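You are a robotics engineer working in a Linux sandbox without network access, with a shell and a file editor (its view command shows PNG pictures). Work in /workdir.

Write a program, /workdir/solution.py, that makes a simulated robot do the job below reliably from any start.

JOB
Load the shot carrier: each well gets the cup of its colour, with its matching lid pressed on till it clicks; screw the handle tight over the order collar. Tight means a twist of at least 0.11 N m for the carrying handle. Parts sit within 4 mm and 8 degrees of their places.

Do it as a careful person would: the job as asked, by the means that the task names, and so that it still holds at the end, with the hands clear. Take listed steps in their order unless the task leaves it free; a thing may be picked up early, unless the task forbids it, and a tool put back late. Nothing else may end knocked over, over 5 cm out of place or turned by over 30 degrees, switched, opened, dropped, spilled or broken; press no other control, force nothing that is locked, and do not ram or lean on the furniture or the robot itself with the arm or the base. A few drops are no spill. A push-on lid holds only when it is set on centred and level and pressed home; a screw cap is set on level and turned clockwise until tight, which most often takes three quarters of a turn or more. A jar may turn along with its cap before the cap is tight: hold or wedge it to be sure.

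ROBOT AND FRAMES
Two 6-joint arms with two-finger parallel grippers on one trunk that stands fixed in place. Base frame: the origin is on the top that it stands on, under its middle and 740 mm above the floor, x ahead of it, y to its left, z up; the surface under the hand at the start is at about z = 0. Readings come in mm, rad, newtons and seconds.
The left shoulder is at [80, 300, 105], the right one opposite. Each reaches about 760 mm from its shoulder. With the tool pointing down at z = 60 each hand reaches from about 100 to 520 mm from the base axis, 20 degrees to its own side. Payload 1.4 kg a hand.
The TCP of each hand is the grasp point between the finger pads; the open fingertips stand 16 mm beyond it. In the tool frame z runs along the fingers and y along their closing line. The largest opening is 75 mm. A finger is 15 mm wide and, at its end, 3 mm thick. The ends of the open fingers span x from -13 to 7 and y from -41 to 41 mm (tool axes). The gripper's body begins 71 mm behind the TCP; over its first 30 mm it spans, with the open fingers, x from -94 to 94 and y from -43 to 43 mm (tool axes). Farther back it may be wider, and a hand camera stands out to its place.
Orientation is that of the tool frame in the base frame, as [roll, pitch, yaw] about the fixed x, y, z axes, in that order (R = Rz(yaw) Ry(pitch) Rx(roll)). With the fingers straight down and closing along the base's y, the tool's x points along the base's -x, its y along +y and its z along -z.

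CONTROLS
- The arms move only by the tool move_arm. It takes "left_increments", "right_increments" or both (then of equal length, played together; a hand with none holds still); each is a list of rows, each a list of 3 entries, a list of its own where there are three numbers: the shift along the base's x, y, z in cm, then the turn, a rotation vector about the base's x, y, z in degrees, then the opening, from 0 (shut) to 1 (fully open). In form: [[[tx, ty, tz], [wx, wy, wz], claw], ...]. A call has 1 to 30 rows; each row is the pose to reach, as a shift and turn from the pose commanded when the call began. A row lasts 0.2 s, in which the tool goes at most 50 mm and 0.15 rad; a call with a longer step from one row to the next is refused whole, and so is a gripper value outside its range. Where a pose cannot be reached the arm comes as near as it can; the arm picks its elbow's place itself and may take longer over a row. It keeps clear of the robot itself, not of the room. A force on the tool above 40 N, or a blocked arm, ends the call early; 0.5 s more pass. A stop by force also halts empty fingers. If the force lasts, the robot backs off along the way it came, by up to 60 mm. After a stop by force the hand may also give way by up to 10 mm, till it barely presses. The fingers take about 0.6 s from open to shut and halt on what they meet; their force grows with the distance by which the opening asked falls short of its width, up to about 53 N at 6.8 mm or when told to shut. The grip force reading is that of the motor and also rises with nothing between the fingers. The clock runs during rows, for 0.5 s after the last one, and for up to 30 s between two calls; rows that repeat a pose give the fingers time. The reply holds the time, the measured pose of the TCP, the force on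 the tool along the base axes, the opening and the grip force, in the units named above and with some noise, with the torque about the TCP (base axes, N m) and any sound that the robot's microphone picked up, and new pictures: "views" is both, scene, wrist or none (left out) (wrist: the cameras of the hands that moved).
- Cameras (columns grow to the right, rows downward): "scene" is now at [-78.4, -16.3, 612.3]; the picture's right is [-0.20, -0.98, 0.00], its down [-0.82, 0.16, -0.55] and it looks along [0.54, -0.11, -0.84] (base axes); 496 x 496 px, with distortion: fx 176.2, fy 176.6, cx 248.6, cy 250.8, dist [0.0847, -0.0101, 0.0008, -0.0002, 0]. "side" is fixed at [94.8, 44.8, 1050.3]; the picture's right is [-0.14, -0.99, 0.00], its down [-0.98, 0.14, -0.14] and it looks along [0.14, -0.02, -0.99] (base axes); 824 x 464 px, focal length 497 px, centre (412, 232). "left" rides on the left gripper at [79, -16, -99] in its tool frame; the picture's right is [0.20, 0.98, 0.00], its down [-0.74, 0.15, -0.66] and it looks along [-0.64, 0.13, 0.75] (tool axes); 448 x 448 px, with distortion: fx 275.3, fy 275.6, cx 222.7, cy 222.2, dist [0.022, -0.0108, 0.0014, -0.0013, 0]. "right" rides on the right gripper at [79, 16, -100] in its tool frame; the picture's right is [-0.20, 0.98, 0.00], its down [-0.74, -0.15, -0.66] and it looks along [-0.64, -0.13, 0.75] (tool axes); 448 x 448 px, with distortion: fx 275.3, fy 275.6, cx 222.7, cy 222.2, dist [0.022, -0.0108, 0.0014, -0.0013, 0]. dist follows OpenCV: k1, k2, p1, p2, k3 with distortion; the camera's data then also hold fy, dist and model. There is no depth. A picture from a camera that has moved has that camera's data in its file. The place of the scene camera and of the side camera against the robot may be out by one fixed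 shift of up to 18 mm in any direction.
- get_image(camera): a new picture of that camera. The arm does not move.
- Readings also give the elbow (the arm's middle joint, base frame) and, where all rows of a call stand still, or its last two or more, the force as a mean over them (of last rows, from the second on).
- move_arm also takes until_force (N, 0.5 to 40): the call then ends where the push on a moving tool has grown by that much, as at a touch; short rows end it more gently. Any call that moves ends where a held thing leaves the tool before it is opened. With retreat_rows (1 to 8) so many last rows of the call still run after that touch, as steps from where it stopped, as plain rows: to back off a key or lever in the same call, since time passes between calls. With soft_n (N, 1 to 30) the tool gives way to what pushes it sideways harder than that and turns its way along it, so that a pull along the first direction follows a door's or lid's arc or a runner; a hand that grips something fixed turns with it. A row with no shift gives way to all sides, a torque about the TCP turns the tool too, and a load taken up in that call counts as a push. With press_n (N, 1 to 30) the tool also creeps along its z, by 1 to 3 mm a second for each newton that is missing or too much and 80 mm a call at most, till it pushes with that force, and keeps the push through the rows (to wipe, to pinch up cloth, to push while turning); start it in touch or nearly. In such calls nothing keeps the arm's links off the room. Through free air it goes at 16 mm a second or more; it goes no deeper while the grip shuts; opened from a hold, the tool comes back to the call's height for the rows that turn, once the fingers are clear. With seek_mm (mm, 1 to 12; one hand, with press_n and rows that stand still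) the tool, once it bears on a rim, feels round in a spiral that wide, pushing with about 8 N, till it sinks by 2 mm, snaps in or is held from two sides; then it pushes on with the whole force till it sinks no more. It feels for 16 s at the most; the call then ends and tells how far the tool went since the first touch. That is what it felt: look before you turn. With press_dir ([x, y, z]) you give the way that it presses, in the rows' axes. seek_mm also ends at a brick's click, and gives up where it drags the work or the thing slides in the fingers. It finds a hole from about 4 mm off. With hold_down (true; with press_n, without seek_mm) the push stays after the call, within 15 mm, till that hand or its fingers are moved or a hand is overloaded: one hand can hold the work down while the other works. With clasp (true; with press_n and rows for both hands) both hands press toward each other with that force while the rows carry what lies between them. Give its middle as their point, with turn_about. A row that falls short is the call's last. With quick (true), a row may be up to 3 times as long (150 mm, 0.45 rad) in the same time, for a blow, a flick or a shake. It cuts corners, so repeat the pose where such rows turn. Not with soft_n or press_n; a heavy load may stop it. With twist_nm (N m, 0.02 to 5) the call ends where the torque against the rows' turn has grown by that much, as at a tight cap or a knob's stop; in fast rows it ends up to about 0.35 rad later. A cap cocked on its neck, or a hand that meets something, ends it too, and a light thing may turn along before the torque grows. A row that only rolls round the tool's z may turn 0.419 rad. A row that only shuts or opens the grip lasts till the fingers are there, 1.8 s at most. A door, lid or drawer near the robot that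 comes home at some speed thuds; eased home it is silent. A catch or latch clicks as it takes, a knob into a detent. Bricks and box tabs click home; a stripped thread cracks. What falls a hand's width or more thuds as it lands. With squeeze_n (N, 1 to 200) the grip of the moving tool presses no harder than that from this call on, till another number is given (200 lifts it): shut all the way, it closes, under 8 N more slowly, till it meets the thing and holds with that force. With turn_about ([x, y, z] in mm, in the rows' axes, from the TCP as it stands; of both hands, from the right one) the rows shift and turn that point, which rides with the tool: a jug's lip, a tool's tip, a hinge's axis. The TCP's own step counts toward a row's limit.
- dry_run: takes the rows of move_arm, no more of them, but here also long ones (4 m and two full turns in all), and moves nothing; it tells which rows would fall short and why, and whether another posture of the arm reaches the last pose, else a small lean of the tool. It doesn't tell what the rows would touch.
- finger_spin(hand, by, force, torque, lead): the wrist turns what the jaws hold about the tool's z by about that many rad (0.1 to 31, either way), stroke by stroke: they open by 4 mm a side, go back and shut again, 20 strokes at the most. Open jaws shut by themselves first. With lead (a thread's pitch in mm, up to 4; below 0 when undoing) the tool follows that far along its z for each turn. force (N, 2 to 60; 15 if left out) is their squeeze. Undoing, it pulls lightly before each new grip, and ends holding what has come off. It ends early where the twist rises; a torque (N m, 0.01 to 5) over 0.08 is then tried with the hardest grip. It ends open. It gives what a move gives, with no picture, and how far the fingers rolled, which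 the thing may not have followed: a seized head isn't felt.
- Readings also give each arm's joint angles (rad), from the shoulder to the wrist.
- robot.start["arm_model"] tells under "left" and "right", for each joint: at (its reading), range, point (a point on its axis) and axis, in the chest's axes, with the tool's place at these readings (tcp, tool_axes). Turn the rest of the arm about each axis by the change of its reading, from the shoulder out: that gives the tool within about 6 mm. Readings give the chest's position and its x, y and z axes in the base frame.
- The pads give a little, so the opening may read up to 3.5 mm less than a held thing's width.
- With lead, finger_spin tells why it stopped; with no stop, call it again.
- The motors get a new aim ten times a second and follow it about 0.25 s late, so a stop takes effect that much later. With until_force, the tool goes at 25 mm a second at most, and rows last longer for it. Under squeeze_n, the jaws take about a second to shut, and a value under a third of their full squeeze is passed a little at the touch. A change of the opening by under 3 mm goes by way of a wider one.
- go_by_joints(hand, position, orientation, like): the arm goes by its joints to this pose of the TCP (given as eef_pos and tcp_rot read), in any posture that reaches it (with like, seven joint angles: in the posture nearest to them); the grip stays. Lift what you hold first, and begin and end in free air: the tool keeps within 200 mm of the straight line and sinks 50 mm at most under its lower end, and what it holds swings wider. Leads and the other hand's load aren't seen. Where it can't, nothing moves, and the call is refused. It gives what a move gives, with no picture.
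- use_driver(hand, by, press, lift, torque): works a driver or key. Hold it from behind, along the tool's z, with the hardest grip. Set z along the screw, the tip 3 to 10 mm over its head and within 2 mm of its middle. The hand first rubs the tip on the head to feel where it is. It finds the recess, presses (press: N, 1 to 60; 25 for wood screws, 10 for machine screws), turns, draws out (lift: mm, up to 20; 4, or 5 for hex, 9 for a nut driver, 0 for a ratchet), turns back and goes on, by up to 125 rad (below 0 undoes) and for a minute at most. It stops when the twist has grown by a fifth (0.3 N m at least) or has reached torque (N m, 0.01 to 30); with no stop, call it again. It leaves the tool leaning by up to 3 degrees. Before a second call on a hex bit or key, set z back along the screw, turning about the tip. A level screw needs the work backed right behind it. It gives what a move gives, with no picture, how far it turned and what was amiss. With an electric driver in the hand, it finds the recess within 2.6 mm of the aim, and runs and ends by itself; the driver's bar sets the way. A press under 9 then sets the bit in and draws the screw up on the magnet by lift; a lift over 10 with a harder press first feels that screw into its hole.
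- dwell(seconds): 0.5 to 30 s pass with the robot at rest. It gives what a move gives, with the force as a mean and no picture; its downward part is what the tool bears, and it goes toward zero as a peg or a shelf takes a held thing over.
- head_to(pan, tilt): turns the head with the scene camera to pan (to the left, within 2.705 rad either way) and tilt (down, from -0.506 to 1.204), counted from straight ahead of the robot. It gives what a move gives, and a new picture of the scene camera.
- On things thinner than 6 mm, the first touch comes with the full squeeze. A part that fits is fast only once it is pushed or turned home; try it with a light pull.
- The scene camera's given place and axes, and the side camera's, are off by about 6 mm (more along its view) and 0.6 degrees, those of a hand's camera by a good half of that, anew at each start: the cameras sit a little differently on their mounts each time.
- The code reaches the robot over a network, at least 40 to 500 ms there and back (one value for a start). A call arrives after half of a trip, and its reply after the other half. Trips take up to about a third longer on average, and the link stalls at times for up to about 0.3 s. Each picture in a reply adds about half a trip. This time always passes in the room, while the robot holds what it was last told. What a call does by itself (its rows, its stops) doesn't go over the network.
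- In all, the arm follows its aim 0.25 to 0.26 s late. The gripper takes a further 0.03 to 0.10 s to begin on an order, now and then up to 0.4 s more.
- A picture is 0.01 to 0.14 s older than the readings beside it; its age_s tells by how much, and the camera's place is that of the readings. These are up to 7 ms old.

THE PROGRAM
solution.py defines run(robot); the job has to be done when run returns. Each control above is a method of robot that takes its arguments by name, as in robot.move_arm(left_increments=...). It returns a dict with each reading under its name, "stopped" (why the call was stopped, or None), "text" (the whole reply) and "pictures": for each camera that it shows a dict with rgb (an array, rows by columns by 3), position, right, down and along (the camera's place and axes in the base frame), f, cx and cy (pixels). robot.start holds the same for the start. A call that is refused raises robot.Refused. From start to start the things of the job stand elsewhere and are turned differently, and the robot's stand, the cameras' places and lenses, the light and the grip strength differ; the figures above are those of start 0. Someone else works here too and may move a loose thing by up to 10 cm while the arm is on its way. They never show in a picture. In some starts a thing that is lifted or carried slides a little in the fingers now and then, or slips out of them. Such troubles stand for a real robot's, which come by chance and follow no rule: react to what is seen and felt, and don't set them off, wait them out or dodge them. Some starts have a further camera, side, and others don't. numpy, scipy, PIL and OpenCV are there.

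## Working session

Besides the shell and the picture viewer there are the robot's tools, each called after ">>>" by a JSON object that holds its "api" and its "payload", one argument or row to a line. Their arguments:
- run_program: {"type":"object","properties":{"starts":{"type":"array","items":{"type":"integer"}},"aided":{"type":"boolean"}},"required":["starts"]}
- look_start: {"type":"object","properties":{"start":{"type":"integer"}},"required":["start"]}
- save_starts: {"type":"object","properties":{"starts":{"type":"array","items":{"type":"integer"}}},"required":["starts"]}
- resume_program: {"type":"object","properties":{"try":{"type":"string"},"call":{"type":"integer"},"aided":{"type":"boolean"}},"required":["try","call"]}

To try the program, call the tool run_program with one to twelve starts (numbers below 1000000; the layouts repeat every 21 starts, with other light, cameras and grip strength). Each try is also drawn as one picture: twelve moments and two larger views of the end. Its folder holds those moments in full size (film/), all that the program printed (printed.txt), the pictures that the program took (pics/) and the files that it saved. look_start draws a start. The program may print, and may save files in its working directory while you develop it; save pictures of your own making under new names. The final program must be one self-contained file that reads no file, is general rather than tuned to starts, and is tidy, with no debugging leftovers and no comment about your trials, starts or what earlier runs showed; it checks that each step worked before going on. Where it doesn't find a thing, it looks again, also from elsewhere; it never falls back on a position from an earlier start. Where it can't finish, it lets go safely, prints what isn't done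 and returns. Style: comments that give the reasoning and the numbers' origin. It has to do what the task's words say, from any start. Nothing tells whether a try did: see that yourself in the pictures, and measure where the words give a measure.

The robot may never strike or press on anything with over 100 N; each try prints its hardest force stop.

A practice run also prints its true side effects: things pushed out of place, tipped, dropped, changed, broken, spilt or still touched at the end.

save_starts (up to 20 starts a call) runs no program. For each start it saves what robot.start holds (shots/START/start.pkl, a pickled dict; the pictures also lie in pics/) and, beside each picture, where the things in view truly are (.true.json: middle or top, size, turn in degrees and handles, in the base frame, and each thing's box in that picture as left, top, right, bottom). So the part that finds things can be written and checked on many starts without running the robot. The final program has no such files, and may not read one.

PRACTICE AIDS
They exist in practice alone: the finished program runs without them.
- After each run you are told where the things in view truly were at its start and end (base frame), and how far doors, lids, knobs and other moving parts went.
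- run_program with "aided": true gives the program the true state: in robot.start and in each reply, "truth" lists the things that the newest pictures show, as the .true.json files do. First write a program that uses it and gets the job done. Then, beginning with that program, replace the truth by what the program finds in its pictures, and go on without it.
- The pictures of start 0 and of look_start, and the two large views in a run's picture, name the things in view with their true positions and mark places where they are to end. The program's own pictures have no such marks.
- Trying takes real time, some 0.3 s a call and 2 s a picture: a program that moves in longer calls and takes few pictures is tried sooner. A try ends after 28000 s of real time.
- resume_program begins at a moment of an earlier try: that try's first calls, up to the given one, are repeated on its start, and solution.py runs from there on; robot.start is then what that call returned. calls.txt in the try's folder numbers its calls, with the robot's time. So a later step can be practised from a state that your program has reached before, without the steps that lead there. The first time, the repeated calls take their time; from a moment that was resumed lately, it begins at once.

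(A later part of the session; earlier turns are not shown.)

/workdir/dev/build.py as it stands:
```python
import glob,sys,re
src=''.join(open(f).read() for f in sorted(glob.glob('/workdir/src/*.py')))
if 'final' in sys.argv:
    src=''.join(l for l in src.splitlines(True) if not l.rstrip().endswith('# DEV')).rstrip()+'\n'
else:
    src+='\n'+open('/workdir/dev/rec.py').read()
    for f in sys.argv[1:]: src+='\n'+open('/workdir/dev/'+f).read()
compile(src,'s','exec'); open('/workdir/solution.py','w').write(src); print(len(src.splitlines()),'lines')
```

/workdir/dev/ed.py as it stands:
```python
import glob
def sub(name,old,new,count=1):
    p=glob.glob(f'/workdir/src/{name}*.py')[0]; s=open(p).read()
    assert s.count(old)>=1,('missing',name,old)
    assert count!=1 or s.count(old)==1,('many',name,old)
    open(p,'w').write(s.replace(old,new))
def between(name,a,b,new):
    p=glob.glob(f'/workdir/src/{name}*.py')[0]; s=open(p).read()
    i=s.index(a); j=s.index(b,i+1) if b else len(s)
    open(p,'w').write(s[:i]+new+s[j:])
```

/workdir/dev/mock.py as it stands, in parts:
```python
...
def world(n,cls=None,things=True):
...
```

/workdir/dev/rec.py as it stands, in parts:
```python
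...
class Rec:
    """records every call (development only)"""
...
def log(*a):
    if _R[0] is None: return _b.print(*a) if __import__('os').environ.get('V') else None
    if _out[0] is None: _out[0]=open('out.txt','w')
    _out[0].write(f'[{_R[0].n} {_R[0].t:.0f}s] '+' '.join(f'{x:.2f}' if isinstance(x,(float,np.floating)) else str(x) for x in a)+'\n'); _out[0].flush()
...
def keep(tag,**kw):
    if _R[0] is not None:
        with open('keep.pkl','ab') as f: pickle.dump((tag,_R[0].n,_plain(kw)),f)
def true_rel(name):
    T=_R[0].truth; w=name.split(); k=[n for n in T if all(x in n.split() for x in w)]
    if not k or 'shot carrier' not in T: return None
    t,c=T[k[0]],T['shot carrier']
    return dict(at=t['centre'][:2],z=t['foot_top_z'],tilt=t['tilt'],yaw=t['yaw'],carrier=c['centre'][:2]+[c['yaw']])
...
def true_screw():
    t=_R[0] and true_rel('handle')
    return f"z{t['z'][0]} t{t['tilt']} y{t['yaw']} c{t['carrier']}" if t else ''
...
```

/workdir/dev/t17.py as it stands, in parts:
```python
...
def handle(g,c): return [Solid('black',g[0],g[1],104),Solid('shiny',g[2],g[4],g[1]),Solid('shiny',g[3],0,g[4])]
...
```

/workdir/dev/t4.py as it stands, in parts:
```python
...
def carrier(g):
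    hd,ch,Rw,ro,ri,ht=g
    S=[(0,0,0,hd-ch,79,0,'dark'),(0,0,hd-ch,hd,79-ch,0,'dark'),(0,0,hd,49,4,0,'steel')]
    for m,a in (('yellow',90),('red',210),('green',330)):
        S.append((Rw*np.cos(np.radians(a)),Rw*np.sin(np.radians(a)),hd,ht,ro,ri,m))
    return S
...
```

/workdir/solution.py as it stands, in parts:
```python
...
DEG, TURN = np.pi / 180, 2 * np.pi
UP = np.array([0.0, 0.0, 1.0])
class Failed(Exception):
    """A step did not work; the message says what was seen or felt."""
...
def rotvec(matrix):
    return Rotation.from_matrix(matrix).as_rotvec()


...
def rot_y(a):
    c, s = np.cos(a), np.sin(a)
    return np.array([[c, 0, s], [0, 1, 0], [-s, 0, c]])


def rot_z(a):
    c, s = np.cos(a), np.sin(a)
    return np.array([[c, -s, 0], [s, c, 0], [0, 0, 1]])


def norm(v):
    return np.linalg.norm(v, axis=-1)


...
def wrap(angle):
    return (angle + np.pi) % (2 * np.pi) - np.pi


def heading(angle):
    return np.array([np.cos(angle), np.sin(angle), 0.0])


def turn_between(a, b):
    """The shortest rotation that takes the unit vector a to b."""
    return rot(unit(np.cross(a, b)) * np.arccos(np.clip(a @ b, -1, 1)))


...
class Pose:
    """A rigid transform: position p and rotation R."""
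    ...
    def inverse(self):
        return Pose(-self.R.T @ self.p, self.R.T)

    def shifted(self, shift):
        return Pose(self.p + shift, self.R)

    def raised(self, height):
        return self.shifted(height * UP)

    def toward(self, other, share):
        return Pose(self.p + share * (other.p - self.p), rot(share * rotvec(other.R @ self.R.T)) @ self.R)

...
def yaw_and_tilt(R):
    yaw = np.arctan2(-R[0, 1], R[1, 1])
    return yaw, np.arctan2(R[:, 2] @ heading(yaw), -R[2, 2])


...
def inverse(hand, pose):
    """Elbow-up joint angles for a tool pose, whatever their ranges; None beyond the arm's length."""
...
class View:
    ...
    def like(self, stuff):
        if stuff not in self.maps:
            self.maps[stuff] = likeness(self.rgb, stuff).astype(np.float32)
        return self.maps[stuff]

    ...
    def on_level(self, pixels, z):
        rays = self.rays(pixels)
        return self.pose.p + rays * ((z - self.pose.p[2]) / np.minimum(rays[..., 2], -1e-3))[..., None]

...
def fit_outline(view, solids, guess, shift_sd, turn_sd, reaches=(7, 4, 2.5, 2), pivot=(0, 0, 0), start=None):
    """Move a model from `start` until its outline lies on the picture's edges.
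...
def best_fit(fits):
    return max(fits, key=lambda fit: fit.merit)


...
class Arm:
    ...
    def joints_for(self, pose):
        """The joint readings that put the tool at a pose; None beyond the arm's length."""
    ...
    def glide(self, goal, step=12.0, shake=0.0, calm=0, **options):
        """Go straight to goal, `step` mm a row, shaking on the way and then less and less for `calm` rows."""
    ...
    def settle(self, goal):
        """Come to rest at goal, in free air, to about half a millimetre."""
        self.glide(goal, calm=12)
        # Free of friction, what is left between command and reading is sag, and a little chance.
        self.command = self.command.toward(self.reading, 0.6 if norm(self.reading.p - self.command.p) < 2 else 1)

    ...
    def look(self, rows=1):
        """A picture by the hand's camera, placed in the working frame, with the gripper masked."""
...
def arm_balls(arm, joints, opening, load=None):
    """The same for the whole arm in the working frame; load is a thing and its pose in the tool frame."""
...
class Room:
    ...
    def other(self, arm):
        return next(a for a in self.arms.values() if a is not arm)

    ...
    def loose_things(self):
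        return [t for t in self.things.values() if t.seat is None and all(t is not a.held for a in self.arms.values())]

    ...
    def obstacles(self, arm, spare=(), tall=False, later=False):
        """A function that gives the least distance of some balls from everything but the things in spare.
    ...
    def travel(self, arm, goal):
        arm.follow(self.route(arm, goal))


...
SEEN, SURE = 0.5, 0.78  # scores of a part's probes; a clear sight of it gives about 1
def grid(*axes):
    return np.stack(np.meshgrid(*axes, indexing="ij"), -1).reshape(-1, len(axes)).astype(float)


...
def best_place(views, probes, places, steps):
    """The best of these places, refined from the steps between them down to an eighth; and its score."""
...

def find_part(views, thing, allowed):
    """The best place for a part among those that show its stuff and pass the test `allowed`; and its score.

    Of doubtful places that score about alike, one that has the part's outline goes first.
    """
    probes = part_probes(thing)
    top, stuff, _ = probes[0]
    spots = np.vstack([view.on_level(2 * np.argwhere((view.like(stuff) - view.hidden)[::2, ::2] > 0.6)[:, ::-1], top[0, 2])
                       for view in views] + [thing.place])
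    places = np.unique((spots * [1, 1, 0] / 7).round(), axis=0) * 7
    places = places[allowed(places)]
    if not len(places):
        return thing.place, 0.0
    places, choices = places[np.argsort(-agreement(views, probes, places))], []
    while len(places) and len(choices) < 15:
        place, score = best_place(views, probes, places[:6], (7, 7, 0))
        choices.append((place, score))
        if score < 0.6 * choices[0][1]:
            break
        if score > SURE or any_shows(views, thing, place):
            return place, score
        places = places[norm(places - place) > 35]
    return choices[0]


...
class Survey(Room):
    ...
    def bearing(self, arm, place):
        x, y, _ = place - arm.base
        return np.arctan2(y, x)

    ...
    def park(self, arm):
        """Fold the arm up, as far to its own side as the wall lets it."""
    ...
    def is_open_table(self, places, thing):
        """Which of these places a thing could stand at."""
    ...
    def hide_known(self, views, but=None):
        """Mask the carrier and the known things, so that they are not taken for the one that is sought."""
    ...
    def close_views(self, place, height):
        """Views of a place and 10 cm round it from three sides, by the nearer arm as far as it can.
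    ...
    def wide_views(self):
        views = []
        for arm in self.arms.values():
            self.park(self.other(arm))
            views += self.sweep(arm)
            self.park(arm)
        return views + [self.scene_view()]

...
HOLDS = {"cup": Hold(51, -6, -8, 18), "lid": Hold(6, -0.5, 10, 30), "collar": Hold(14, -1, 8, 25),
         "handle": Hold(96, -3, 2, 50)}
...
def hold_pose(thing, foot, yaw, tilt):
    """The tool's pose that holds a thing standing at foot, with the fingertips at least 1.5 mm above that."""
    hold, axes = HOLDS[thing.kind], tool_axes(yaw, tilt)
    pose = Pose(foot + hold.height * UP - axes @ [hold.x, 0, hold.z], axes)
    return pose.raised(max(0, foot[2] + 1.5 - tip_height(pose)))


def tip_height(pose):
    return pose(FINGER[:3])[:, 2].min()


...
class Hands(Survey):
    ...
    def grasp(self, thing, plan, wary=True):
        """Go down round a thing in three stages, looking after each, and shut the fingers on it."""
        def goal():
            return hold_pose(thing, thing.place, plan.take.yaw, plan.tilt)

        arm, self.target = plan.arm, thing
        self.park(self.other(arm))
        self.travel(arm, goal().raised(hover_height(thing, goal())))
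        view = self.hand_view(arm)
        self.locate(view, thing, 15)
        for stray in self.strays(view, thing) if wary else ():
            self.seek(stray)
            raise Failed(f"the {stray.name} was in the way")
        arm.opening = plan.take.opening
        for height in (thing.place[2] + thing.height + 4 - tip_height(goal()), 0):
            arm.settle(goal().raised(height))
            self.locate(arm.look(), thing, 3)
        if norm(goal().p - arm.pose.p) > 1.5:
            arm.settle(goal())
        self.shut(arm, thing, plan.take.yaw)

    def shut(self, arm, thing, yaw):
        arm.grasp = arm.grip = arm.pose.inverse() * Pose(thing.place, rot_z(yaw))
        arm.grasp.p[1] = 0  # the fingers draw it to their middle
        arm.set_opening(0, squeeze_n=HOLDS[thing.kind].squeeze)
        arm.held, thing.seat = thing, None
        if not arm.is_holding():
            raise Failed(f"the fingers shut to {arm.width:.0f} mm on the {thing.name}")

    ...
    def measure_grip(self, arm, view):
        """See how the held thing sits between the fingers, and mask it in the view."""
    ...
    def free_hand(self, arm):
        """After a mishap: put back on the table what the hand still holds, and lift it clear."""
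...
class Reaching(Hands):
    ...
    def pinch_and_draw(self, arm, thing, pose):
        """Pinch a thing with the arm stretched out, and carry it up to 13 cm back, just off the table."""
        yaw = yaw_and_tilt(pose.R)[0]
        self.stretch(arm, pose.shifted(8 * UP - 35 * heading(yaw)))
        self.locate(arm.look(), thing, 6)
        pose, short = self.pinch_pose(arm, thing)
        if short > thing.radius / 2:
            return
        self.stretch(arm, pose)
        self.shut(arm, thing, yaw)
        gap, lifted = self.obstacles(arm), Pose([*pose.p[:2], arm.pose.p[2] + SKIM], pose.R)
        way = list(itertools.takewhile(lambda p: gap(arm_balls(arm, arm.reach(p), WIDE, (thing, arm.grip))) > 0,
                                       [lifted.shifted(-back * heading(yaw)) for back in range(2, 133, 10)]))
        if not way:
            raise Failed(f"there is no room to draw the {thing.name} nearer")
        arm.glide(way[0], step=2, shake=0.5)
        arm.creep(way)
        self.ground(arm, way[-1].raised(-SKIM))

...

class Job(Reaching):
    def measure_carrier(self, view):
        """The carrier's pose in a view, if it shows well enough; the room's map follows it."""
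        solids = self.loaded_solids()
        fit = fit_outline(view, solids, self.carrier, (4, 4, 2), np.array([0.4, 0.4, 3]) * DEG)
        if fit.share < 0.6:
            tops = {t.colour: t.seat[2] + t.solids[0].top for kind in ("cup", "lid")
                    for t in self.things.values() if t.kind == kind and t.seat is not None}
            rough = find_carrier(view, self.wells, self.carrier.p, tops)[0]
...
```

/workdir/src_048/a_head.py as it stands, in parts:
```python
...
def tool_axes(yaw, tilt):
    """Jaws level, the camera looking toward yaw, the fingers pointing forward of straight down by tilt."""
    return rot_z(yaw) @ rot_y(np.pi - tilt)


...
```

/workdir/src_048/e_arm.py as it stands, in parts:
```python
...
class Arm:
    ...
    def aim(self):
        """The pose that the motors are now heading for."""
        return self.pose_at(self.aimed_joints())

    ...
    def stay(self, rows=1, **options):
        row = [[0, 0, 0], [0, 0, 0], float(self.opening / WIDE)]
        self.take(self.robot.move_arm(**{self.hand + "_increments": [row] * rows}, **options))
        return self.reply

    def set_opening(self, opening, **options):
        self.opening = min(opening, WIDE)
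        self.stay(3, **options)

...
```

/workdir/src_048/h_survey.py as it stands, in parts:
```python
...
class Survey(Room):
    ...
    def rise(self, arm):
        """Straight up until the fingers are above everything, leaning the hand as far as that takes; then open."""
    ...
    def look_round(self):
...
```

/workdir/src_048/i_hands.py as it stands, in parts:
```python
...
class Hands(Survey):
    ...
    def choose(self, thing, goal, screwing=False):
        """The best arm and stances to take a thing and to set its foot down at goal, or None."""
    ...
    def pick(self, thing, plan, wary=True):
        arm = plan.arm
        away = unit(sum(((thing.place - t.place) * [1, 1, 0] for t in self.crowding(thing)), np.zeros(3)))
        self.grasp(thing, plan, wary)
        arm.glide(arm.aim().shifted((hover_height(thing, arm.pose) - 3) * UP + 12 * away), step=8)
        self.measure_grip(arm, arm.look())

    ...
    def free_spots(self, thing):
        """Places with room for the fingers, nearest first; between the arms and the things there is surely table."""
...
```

```bash
cd /workdir/dev; cat > ../src/i_topple.py <<'EOF'
# ---------------------------------------------------------------------------- a toppled handle

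# A handle that lies with its knob over the origin and its foot toward -x.  The knob stands out 5.3 mm
# farther than the foot, 90 mm from it, so the axis slopes by 3.4 degrees.
KNOB = HOLDS["handle"].height * UP
LYING = Pose(16 * UP, rot_y(86.6 * DEG)) * Pose(-KNOB)


def fit_lying(view, handle, lying, span):
    """The lying handle's pose in a view, which must show its knob within about `span` of where it was."""
    fit = best_fit(fit_outline(view, handle.solids, lying, (span, span, 2), np.array([0, 0, span]) * DEG, pivot=KNOB,
                               start=lying.shifted(shift)) for shift in grid(*[[-span / 2, 0, span / 2]] * 2, [0]))
    log("lying", fit.share, fit.count, fit.pose(KNOB) - lying(KNOB), rotvec(fit.pose.R @ lying.R.T) / DEG)  # DEV
    keep("lying", view=view, solids=handle.solids, pose=fit.pose, name="handle", guess=lying, span=span)  # DEV
    if fit.share < 0.45 or fit.count < 40:
        raise Failed("the handle does not lie where it seemed to")
    return fit.pose


class Righting(Reaching):
    """Stands the handle up again, which may topple where it slips out of the fingers."""

    def find_lying(self, views, handle):
        """A black knob at the end of a shaft, with bare table on both sides of them."""
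        probes = [(LYING(grid([-8, 0, 8], [-10, 0, 10], [94, 100])), "black", 0.7),
                  (LYING(grid([0], [-3, 0, 3], np.arange(5, 85, 8))), "table", -0.7),
                  (LYING(grid([0], [-28, 28], np.arange(0, 110, 10))), "table", 0.5)]
        places = places_showing(self.hide_known(views, handle), "black", LYING(KNOB)[2], handle.place)
        places = places[self.is_open_table(places, handle)]
        places = (places[:, None] + grid([0], [0], np.arange(0, 360, 10) * DEG)).reshape(-1, 3)
        place, score = best_place(views, probes, places, (7, 7, 10 * DEG)) if len(places) else (None, 0)
        log("find lying", place, score, true_rel("handle"))  # DEV
        keep("find lying", views=views, job=self, name="handle", handle=handle)  # DEV
        if score < SEEN:
            raise Failed("the handle is nowhere to be seen")
        return Pose([*place[:2], 0], rot_z(place[2])) * LYING

    def righting_ways(self, handle, lying):
        """Each (room to spare, arm, hold on an upright handle) by which a hand can take the knob and swing the foot under it."""
        for arm in self.arms.values():
            gap = self.obstacles(arm, later=True)
            for yaw, tilt in np.r_[grid([0], np.arange(50, 81, 5)), grid([180], [-50, -45])] * DEG:
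                hold = hold_pose(handle, np.zeros(3), yaw, tilt)
                take, lifted, upright = righting_poses(lying, hold)
                path = [arm.joints_for(pose) for pose in
                        [take, take.raised(OVER_KNOB)] + [lifted.toward(upright, share) for share in np.linspace(0, 1, 6)]]
                margin = min(map(joint_margin, path))
                if margin > 0.02:
                    yield min(100 * margin, *(gap(arm_balls(arm, q, 56)) for q in path)), arm, hold

    def stand_up(self, handle):
        self.things.pop(handle.name, None)  # the room's map holds upright things only
        lying = self.find_lying(self.close_views(handle.place, 32) + self.wide_views(), handle)
        lying = self.find_lying(self.close_views(lying(KNOB / 2), 32), handle)
        room, arm, hold = max(self.righting_ways(handle, lying), key=lambda way: way[0], default=(0, None, None))
        if room < 1:
            raise Failed("no arm can stand the handle up where it lies")
        log("righting", room, arm.hand, np.array(yaw_and_tilt(hold.R)) / DEG)  # DEV
        self.park(self.other(arm))
        self.travel(arm, righting_poses(lying, hold)[0].raised(OVER_KNOB))
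        lying = fit_lying(arm.look(), handle, lying, 10)
        arm.opening = 56
        for height in (OVER_KNOB - 8, 0):
            arm.settle(righting_poses(lying, hold)[0].raised(height))
            lying = fit_lying(arm.look(), handle, lying, 3)
        self.shut(arm, handle, lying)
        self.things[handle.name] = handle
        for pose in righting_poses(lying, hold)[1:]:
            arm.glide(pose, step=8)
        self.measure_grip(arm, arm.look())
        self.free_hand(arm)

    def seek(self, thing):
        try:
            super().seek(thing)
        except Failed:
            if thing.kind != "handle":
                raise
            self.stand_up(thing)


OVER_KNOB = 45


def righting_poses(lying, hold):
    take = lying * hold
    take = take.raised(max(0, 2 - tip_height(take)))
    return take, take.raised(30), Pose(take.p + 135 * UP, turn_between(lying.R[:, 2], UP) @ take.R)


EOF
cat > e9.py <<'EOF'
from ed import *
sub('j','class Job(Reaching):','class Job(Righting):')
sub('g','''def find_part(views, thing, allowed):''','''def places_showing(views, stuff, height, last):
    """The places, 7 mm apart, over which some view shows a stuff at this height; and the last known one."""
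    spots = [view.on_level(2 * np.argwhere((view.like(stuff) - view.hidden)[::2, ::2] > 0.6)[:, ::-1], height) for view in views]
    return np.unique((np.vstack(spots + [last]) * [1, 1, 0] / 7).round(), axis=0) * 7


def find_part(views, thing, allowed):''')
sub('g','''    spots = np.vstack([view.on_level(2 * np.argwhere((view.like(stuff) - view.hidden)[::2, ::2] > 0.6)[:, ::-1], top[0, 2])
                       for view in views] + [thing.place])
    places = np.unique((spots * [1, 1, 0] / 7).round(), axis=0) * 7
''','''    places = places_showing(views, stuff, top[0, 2], thing.place)
''')
sub('i_h','self.shut(arm, thing, plan.take.yaw)','self.shut(arm, thing, Pose(thing.place, rot_z(plan.take.yaw)))')
sub('i_h','''    def shut(self, arm, thing, yaw):
        arm.grasp = arm.grip = arm.pose.inverse() * Pose(thing.place, rot_z(yaw))
        arm.grasp.p[1] = 0  # the fingers draw it to their middle
''','''    def shut(self, arm, thing, pose):
        """Grip a thing that is at this pose."""
        arm.grasp = arm.grip = arm.pose.inverse() * pose
        arm.grasp.p[1] = 0  # the fingers draw it to their middle
''')
sub('i_r','self.shut(arm, thing, yaw)','self.shut(arm, thing, Pose(thing.place, rot_z(yaw)))')
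EOF
python3 e9.py; cat > t85.py <<'EOF'
from t41 import *
import multiprocessing as mp, copy
def case(n,k):
    job=world(n,Job); rng=np.random.default_rng(1000*n+k)
    seats=list(job.seats().items())
    for name,seat in seats[:-1]: th=job.things[name]; th.seat=seat; th.place=job.carrier(seat)
    th=job.things.pop('handle')
    for _ in range(500):
        foot=th.place+(job.carrier.p-th.place)*rng.uniform(0,0.5)+np.r_[rng.normal(size=2)*15,0]; a=rng.uniform(0,TURN)
        lying=Pose(foot+96*heading(a),rot_z(a))*LYING; pts=lying(np.outer(np.linspace(0,100,5),UP))*[1,1,0]
        if job.is_open_table(pts,th).all() and (norm(pts-job.carrier.p)>97).all() and all((norm(pts-t.place)>t.radius+18).all() for t in job.loose_things()): break
    return job,th,lying
def one(nk):
    job,th,lying=case(*nk); w=sorted(job.righting_ways(th,lying),key=lambda w:-w[0]); k=lying(KNOB); a=np.arctan2(*lying.R[1::-1,2])
    s=' '.join(f'{h[0]} r{norm((k-A.base)[:2]):.0f} a{wrap(a-job.bearing(A,k))/DEG:.0f}' for h,A in job.arms.items())
    return f'{nk} {s} '+(f'OK {w[0][0]:.0f} {w[0][1].hand} {np.array(yaw_and_tilt(w[0][2].R))/DEG}' if w and w[0][0]>=1 else 'FAIL %s'%(w and round(w[0][0])))
if __name__=='__main__':
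    with mp.Pool(2) as P:
        for r in P.imap_unordered(one,[(n,k) for k in range(int(sys.argv[1])) for n in range(21)]): print(r,flush=True)
EOF
python3 build.py; time python3 t85.py 4 > ../out/t85.txt; grep -c OK ../out/t85.txt; cat ../out/t85.txt | head -60; cp ../runs/048_start3012/solution.py ../solution.py
```

```text
2068 lines
19
(0, 0) l r608 a63 r r342 a-9 FAIL -14
(1, 0) l r363 a-172 r r239 a15 FAIL -66
(2, 0) l r486 a-96 r r141 a124 FAIL []
(3, 0) l r253 a130 r r401 a-2 OK 2 right [-0. 80.]
(4, 0) l r526 a-31 r r319 a-118 FAIL []
(5, 0) l r778 a74 r r324 a28 OK 28 right [-0. 80.]
(6, 0) l r372 a116 r r591 a43 FAIL []
(7, 0) l r376 a149 r r355 a39 OK 8 right [-0. 80.]
(9, 0) l r432 a-88 r r372 a176 FAIL []
(8, 0) l r496 a1 r r121 a-145 FAIL []
(10, 0) l r531 a110 r r552 a42 FAIL []
(11, 0) l r566 a118 r r503 a50 FAIL []
(12, 0) l r304 a-105 r r338 a117 FAIL []
(13, 0) l r481 a-92 r r175 a143 FAIL []
(14, 0) l r557 a-71 r r301 a-154 FAIL []
(15, 0) l r613 a149 r r457 a83 FAIL []
(17, 0) l r774 a19 r r466 a-32 FAIL []
(16, 0) l r415 a71 r r403 a-24 FAIL -8
(18, 0) l r730 a0 r r381 a-55 OK 22 right [-0. 80.]
(19, 0) l r785 a32 r r507 a-17 FAIL []
(0, 1) l r657 a41 r r332 a-24 OK 3 right [-0. 70.]
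(20, 0) l r420 a-79 r r503 a-159 FAIL []
(1, 1) l r551 a19 r r203 a-75 FAIL []
(2, 1) l r527 a53 r r243 a-43 OK 18 right [-0. 80.]
(3, 1) l r408 a-24 r r223 a-166 FAIL []
(4, 1) l r418 a75 r r465 a-10 FAIL []
(5, 1) l r767 a-72 r r222 a-108 FAIL []
(6, 1) l r320 a155 r r496 a63 FAIL []
(7, 1) l r408 a-81 r r252 a149 FAIL []
(8, 1) l r376 a71 r r423 a-26 FAIL -1
(9, 1) l r486 a-1 r r420 a-83 FAIL []
(10, 1) l r516 a140 r r538 a70 FAIL []
(11, 1) l r626 a-114 r r376 a178 FAIL []
(12, 1) l r292 a94 r r498 a-1 FAIL []
(13, 1) l r440 a105 r r313 a1 OK 5 right [-0. 80.]
(14, 1) l r615 a-55 r r295 a-128 FAIL []
(15, 1) l r693 a-29 r r441 a-88 FAIL []
(16, 1) l r389 a82 r r370 a-22 OK 5 right [-0. 80.]
(17, 1) l r722 a107 r r455 a51 FAIL []
(18, 1) l r427 a-106 r r336 a151 FAIL []
(19, 1) l r776 a-15 r r432 a-65 OK 9 right [-0. 80.]
(20, 1) l r355 a158 r r648 a92 FAIL []
(0, 2) l r591 a95 r r292 a17 FAIL -12
(1, 2) l r358 a-128 r r242 a48 FAIL -52
(2, 2) l r438 a112 r r329 a10 FAIL -12
(3, 2) l r254 a-118 r r346 a59 FAIL -48
(4, 2) l r450 a-30 r r287 a-137 FAIL []
(5, 2) l r647 a121 r r308 a54 OK 8 right [-0. 80.]
(6, 2) l r463 a-23 r r435 a-107 FAIL []
(7, 2) l r537 a-31 r r199 a-130 FAIL []
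(8, 2) l r416 a-37 r r237 a-168 FAIL []
(9, 2) l r419 a-52 r r344 a-156 OK 8 left [-0. 80.]
(10, 2) l r553 a-81 r r395 a-158 FAIL []
(11, 2) l r557 a153 r r439 a79 FAIL []
(12, 2) l r379 a-20 r r359 a-129 FAIL -8
(13, 2) l r415 a-146 r r251 a87 FAIL []
(14, 2) l r553 a-107 r r293 a169 FAIL []
(15, 2) l r630 a156 r r463 a92 FAIL []
(16, 2) l r330 a138 r r385 a25 OK 12 right [-0. 80.]
(17, 2) l r824 a-55 r r397 a-99 FAIL []
real	0m8.171s
user	0m14.224s
sys	0m0.859s
```

```bash
cd /workdir/dev; cp ../src/i_topple.py topple_rigid.py; cat > x10.py <<'EOF'
def topple(job,h,spot,lean=25):
    plan=job.choose(h,spot); job.pick(h,plan); a=plan.arm
    goal=Pose(spot,rot_z(plan.put.yaw))*a.grip.inverse(); job.travel(a,goal.raised(25))
    a.glide(Pose(goal.p+5*UP,goal.R@rot_y(-lean*DEG))); a.set_opening(60); a.held=None; job.rise(a); h.place=spot; return a
def run(robot):
    robot=Rec(robot); job=Job(robot)
    try:
        job.look_round(); h=job.things['handle']
        def room(s): return min([norm(s-t.place)-t.radius for t in job.things.values() if t is not h]+[norm(s-job.carrier.p)-79]+[norm((s-a.base)[:2])-130 for a in job.arms.values()])
        spot=max(job.free_spots(h),key=room); log('spot',spot,room(spot))
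        a=topple(job,h,spot); job.things.pop('handle')
        for sq in (6,3,1.5):
            lying=job.find_lying(job.close_views(h.place,32),h); k=lying(KNOB); psi=np.arctan2(*lying.R[1::-1,2]); h.place=lying(KNOB/2)*[1,1,0]
            yaw=min((psi,psi+np.pi),key=lambda y:abs(wrap(y-job.bearing(a,k)))); off=yaw-psi; log('yaw off',off/DEG)
            def take():
                R=tool_axes(np.arctan2(*lying.R[1::-1,2])+off,15*DEG); return Pose(lying(KNOB)-R@[0,0,7],R)
            job.travel(a,take().raised(50)); lying=fit_lying(a.look(),h,lying,10); a.opening=56
            for hh in (32,0): a.settle(take().raised(hh)); lying=fit_lying(a.look(),h,lying,3)
            job.shut(a,h,lying) if 0 else a.set_opening(0,squeeze_n=sq); a.stay(5); log('grip',a.width,a.reply[a.hand+'_grip_force'])
            for ang in (15,30,45,60,75,87):
                a.glide(take().shifted(96*(np.sin(ang*DEG)*UP+(np.cos(ang*DEG)-1)*heading(psi))),step=4,shake=0.7); a.look(); log(sq,ang,true_screw(),a.width,a.reply[a.hand+'_grip_force'])
            top=a.aim().raised(20); a.settle(top); a.look(); log('free',true_screw(),a.width)
            a.glide(top,shake=2,calm=20); a.look(); log('shaken',true_screw(),a.width)
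            # lay it down again
            a.glide(take().shifted(96*(np.sin(60*DEG)*UP)),step=6); a.glide(take().raised(8),step=4); a.set_opening(56); job.rise(a)
    except Exception: log(_tb.format_exc())
EOF
sed -i 's/^from ed import \*//' /dev/null; sed -i 's/if fit.share < 0.45 or fit.count < 40:/if fit.share < 0.3 or fit.count < 25:/' ../src/i_topple.py; python3 build.py x10.py
```

```text
2095 linessed: couldn't edit /dev/null: not a regular file
```

>>> {"api": "run_program", "payload": {
  "starts": [3021,3010],
  "aided": true
}}

```text
start 3021: the program ran to its end; ended at 508 s after 194 calls; force stops 0; side effects: none; picture: runs/049_start3021/film.png
truly, at the start (base frame, mm): shot carrier middle [395.0, 199.0, 25.0], turned 87.0 degrees; green shot cup middle [135.0, 96.0, 26.0], turned 178.0 degrees; yellow shot cup middle [219.0, 293.0, 26.0], turned 83.0 degrees; red shot cup middle [162.0, 375.0, 26.0], turned -114.0 degrees; order collar middle [343.0, 72.0, 10.0], turned 139.0 degrees; green shot lid middle [216.0, 201.0, 6.0], turned -32.0 degrees; yellow shot lid middle [597.0, -171.0, 6.0], turned -43.0 degrees; red shot lid middle [161.0, -115.0, 6.0], turned -156.0 degrees; carrying handle middle [395.0, -231.0, 52.0], turned 22.0 degrees; blue shot cup middle [420.0, 430.0, 26.0], turned -90.0 degrees; blue shot lid middle [400.0, -130.0, 6.0], turned -90.0 degrees; leaflet middle [631.0, 125.0, 133.0], turned -84.0 degrees
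truly, at the end (base frame, mm): shot carrier middle [395.0, 199.0, 25.0], turned 87.0 degrees; green shot cup middle [135.0, 96.0, 26.0], turned 178.0 degrees; yellow shot cup middle [219.0, 293.0, 26.0], turned 83.0 degrees; red shot cup middle [162.0, 375.0, 26.0], turned -114.0 degrees; order collar middle [343.0, 72.0, 10.0], turned 139.0 degrees; green shot lid middle [216.0, 201.0, 6.0], turned -32.0 degrees; yellow shot lid middle [597.0, -171.0, 6.0], turned -43.0 degrees; red shot lid middle [161.0, -115.0, 6.0], turned -156.0 degrees; carrying handle middle [296.0, -238.0, 14.0], turned 90.0 degrees; blue shot lid middle [400.0, -130.0, 6.0], turned -90.0 degrees; blue shot cup middle [420.0, 430.0, 26.0], turned -90.0 degrees

start 3010: the program ran to its end; ended at 426 s after 182 calls; force stops 0; side effects: none; picture: runs/049_start3010/film.png
truly, at the start (base frame, mm): shot carrier middle [251.0, 144.0, 25.0], turned 17.0 degrees; green shot cup middle [164.0, -151.0, 26.0], turned 113.0 degrees; yellow shot cup middle [270.0, -47.0, 26.0], turned -114.0 degrees; red shot cup middle [451.0, 175.0, 26.0], turned 117.0 degrees; order collar middle [348.0, -33.0, 10.0], turned 61.0 degrees; green shot lid middle [460.0, 47.0, 6.0], turned -162.0 degrees; yellow shot lid middle [236.0, -304.0, 6.0], turned -11.0 degrees; red shot lid middle [367.0, -170.0, 6.0], turned -132.0 degrees; carrying handle middle [273.0, -206.0, 52.0], turned -94.0 degrees; blue shot cup middle [420.0, 280.0, 26.0], turned -90.0 degrees; blue shot lid middle [400.0, -280.0, 6.0], turned -90.0 degrees; leaflet middle [658.0, -16.0, 133.0], turned -91.0 degrees
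truly, at the end (base frame, mm): shot carrier middle [251.0, 144.0, 25.0], turned 17.0 degrees; green shot cup middle [164.0, -151.0, 26.0], turned 113.0 degrees; yellow shot cup middle [270.0, -47.0, 26.0], turned -114.0 degrees; red shot cup middle [451.0, 175.0, 26.0], turned 117.0 degrees; order collar middle [348.0, -33.0, 10.0], turned 61.0 degrees; green shot lid middle [460.0, 47.0, 6.0], turned -162.0 degrees; yellow shot lid middle [236.0, -304.0, 6.0], turned -11.0 degrees; red shot lid middle [367.0, -170.0, 6.0], turned -132.0 degrees; carrying handle middle [137.0, -42.0, 14.0], turned -8.0 degrees; blue shot cup middle [420.0, 280.0, 26.0], turned -90.0 degrees; blue shot lid middle [400.0, -280.0, 6.0], turned -90.0 degrees
```

```bash
cd /workdir/dev; ./o 49 "settle|found|calib|leaflet|locate" | cut -c1-170
```

```text
== /workdir/runs/049_start3010/out.txt
[6 11s] carrier [261.25 142.5 0. ] 0.86
[29 64s] carrier [261. 142.75 0. ] 0.87
[55 123s] carrier [261. 142.5 0. ] 0.86
[62 146s] seek red cup 0 3 [459. 177. 0.] 0.88 T[2 2 0] t0
[62 146s] spot [150. -30. 0.] 102.53
[69 167s] grasp miss [-0.59 -0.18 0.24]
[70 170s] gripped 31.00 46.10
[72 172s] grip handle 31.00 0.79 144 [-0.1 -0.7 0.2] [0.4 0. -0.1] T[2 0 0] t0
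[83 202s] find lying [148.75 -84.88 4.63] 1.06 {at: [136, -43], z: [-11, 38], tilt: 86, yaw: -8
[83 202s] yaw off 180.00
[85 207s] lying 0.82 152 [-0.51 -5.18 -1.43] [-0. 0. -0.19]
[87 212s] lying 0.88 156 [-0.33 -0.13 0.77] [-0. 0. 0.13]
[89 217s] lying 0.81 131 [-0.15 1.27 -0.51] [-0. 0. 0.08]
[91 223s] grip 31.70 7.40
[93 226s] 6 15 z11 t85 y-9 c[251, 144, 17] 31.70 6.90
[95 229s] 6 30 z35 t85 y-8 c[251, 144, 17] 31.70 7.20
[97 232s] 6 45 z55 t85 y-8 c[251, 144, 17] 31.70 7.20
[99 235s] 6 60 z71 t85 y-9 c[251, 144, 17] 31.70 6.90
[101 238s] 6 75 z80 t85 y-8 c[251, 144, 17] 31.70 6.60
[103 242s] 6 87 z84 t86 y-8 c[251, 144, 17] 31.70 7.20
[105 246s] free z103 t86 y-7 c[251, 144, 17] 31.70
[107 252s] shaken z104 t87 y-7 c[251, 144, 17] 31.70
[118 281s] find lying [147.44 -87.94 4.63] 1.08 {at: [136, -43], z: [-11, 38], tilt: 86, yaw: -8
[118 281s] yaw off 180.00
[120 287s] lying 0.82 152 [-0.2 -1.68 -0.37] [-0. 0. 0.16]
[122 292s] lying 0.86 151 [-0.13 0.75 -0.72] [-0. 0. 0.06]
[124 297s] lying 0.83 134 [0.32 0.6 -0.44] [-0. 0. -0.01]
[126 302s] grip 31.70 6.10
[128 305s] 3 15 z11 t85 y-8 c[251, 144, 17] 31.70 5.50
[130 308s] 3 30 z35 t85 y-9 c[251, 144, 17] 31.70 6.10
[132 312s] 3 45 z55 t85 y-8 c[251, 144, 17] 31.70 6.00
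[134 315s] 3 60 z70 t85 y-9 c[251, 144, 17] 31.70 6.30
[136 318s] 3 75 z80 t85 y-8 c[251, 144, 17] 31.70 6.00
[138 321s] 3 87 z84 t86 y-7 c[251, 144, 17] 31.70 5.40
[140 326s] free z96 t82 y-9 c[251, 144, 17] 31.70
[142 332s] shaken z97 t82 y-9 c[251, 144, 17] 31.70
[153 361s] find lying [147.44 -89.69 4.61] 1.07 {at: [136, -43], z: [-11, 38], tilt: 86, yaw: -8
[153 361s] yaw off 180.00
[155 366s] lying 0.82 150 [0.65 0.4 -1.46] [-0. 0. 0.51]
[157 371s] lying 0.84 147 [-0.11 0.16 0.03] [-0. 0. 0.03]
[159 376s] lying 0.85 137 [-0.79 0.33 0.2 ] [-0. 0. -0.03]
[161 382s] grip 31.70 5.70
[163 385s] 1.50 15 z12 t85 y-8 c[251, 144, 17] 31.70 5.70
[165 388s] 1.50 30 z35 t85 y-8 c[251, 144, 17] 31.70 6.40
[167 391s] 1.50 45 z55 t85 y-8 c[251, 144, 17] 31.70 6.00
[169 394s] 1.50 60 z69 t85 y-8 c[251, 144, 17] 31.70 5.60
[171 398s] 1.50 75 z79 t85 y-8 c[251, 144, 17] 31.70 6.10
[173 400s] 1.50 87 z84 t86 y-7 c[251, 144, 17] 31.70 6.00
[175 405s] free z102 t86 y-7 c[251, 144, 17] 31.70
[177 411s] shaken z105 t86 y-7 c[251, 144, 17] 31.70
== /workdir/runs/049_start3021/out.txt
[6 12s] carrier [416. 197.75 0. ] 0.86
[30 72s] carrier [416. 197.75 0. ] 0.86
[55 133s] carrier [416.25 196.75 0. ] 0.86
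[61 160s] seek red cup 0 2 [185. 375. 0.] 0.66 T[-3 -3 0] t0
[67 182s] seek yellow cup 0 2 [239. 291. 0.] 1.03 T[0 -1 0] t0
[74 208s] seek yellow lid 0 3 [612. -172. 0.] 0.94 T[8 1 0] t0
[74 208s] spot [330. -240. 0.] 109.46
[80 226s] grasp miss [-0.38 -1.15 1.24]
[82 231s] gripped 30.80 51.70
[84 234s] grip handle 30.80 0.81 152 [0.3 0.6 0. ] [-0.4 -0. 0.1] T[9 -1 2] t1
[95 262s] find lying [271.69 -242.38 3.27] 1.09 {at: [296, -238], z: [-11, 38], tilt: 86, yaw: 89
[95 262s] yaw off 180.00
[97 268s] lying 0.79 144 [-1.32 -1.03 -3.96] [-0. 0. 0.87]
[99 273s] lying 0.83 146 [0.81 -0.93 -0.09] [-0. 0. -0.38]
[101 279s] lying 0.70 113 [-0.84 1.19 0.89] [-0. 0. -0.27]
[103 284s] grip 31.50 6.80
[105 288s] 6 15 z14 t86 y88 c[395, 199, 87] 31.50 6.00
[107 292s] 6 30 z39 t86 y87 c[395, 199, 87] 31.50 6.40
[109 295s] 6 45 z59 t86 y88 c[395, 199, 87] 31.50 6.30
[111 299s] 6 60 z74 t86 y88 c[395, 199, 87] 31.50 6.10
[113 303s] 6 75 z83 t86 y87 c[395, 199, 87] 31.50 6.50
[115 306s] 6 87 z86 t86 y89 c[395, 199, 87] 31.50 6.20
[117 311s] free z106 t87 y90 c[395, 199, 87] 31.50
[119 318s] shaken z107 t87 y90 c[395, 199, 87] 31.50
[130 350s] find lying [272.56 -241.94 3.28] 1.09 {at: [295, -237], z: [-11, 38], tilt: 86, yaw: 89
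[130 350s] yaw off 180.00
[132 356s] lying 0.84 153 [-2.48 -1.76 -3.77] [-0. 0. 0.58]
[134 361s] lying 0.82 145 [0.7 0.18 -0.54] [-0. 0. -0.01]
[136 366s] lying 0.71 116 [-0.15 0.04 0.79] [-0. 0. -0.16]
[138 372s] grip 31.50 5.40
[140 375s] 3 15 z12 t85 y88 c[395, 199, 87] 31.50 5.40
[142 379s] 3 30 z36 t85 y88 c[395, 199, 87] 31.50 5.00
[144 383s] 3 45 z57 t85 y88 c[395, 199, 87] 31.50 5.00
[146 386s] 3 60 z72 t85 y88 c[395, 199, 87] 31.50 5.50
[148 390s] 3 75 z81 t85 y88 c[395, 199, 87] 31.50 5.70
[150 394s] 3 87 z85 t86 y90 c[395, 199, 87] 31.50 5.30
[152 399s] free z103 t86 y90 c[395, 199, 87] 31.50
[154 405s] shaken z105 t86 y90 c[395, 199, 87] 31.50
[165 437s] find lying [269.06 -243.69 3.29] 1.09 {at: [295, -238], z: [-11, 38], tilt: 86, yaw: 89
[165 437s] yaw off 180.00
[167 443s] lying 0.83 151 [0.91 -0.43 -3.8 ] [-0. 0. -0.12]
[169 448s] lying 0.82 145 [0.31 0.65 -0.18] [-0. 0. 0.21]
[171 454s] lying 0.72 116 [-0.09 -0.19 0.51] [-0. 0. -0.49]
[173 459s] grip 31.50 4.80
[175 463s] 1.50 15 z14 t86 y85 c[395, 199, 87] 31.50 4.60
[177 466s] 1.50 30 z37 t86 y84 c[395, 199, 87] 31.50 5.70
[179 470s] 1.50 45 z58 t86 y84 c[395, 199, 87] 31.50 4.90
[181 474s] 1.50 60 z73 t86 y84 c[395, 199, 87] 31.50 4.10
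[183 478s] 1.50 75 z82 t86 y84 c[395, 199, 87] 31.50 4.70
[185 481s] 1.50 87 z85 t86 y86 c[395, 199, 87] 31.50 5.00
[187 486s] free z105 t86 y86 c[395, 199, 87] 31.50
[189 492s] shaken z106 t86 y87 c[395, 199, 87] 31.50
```

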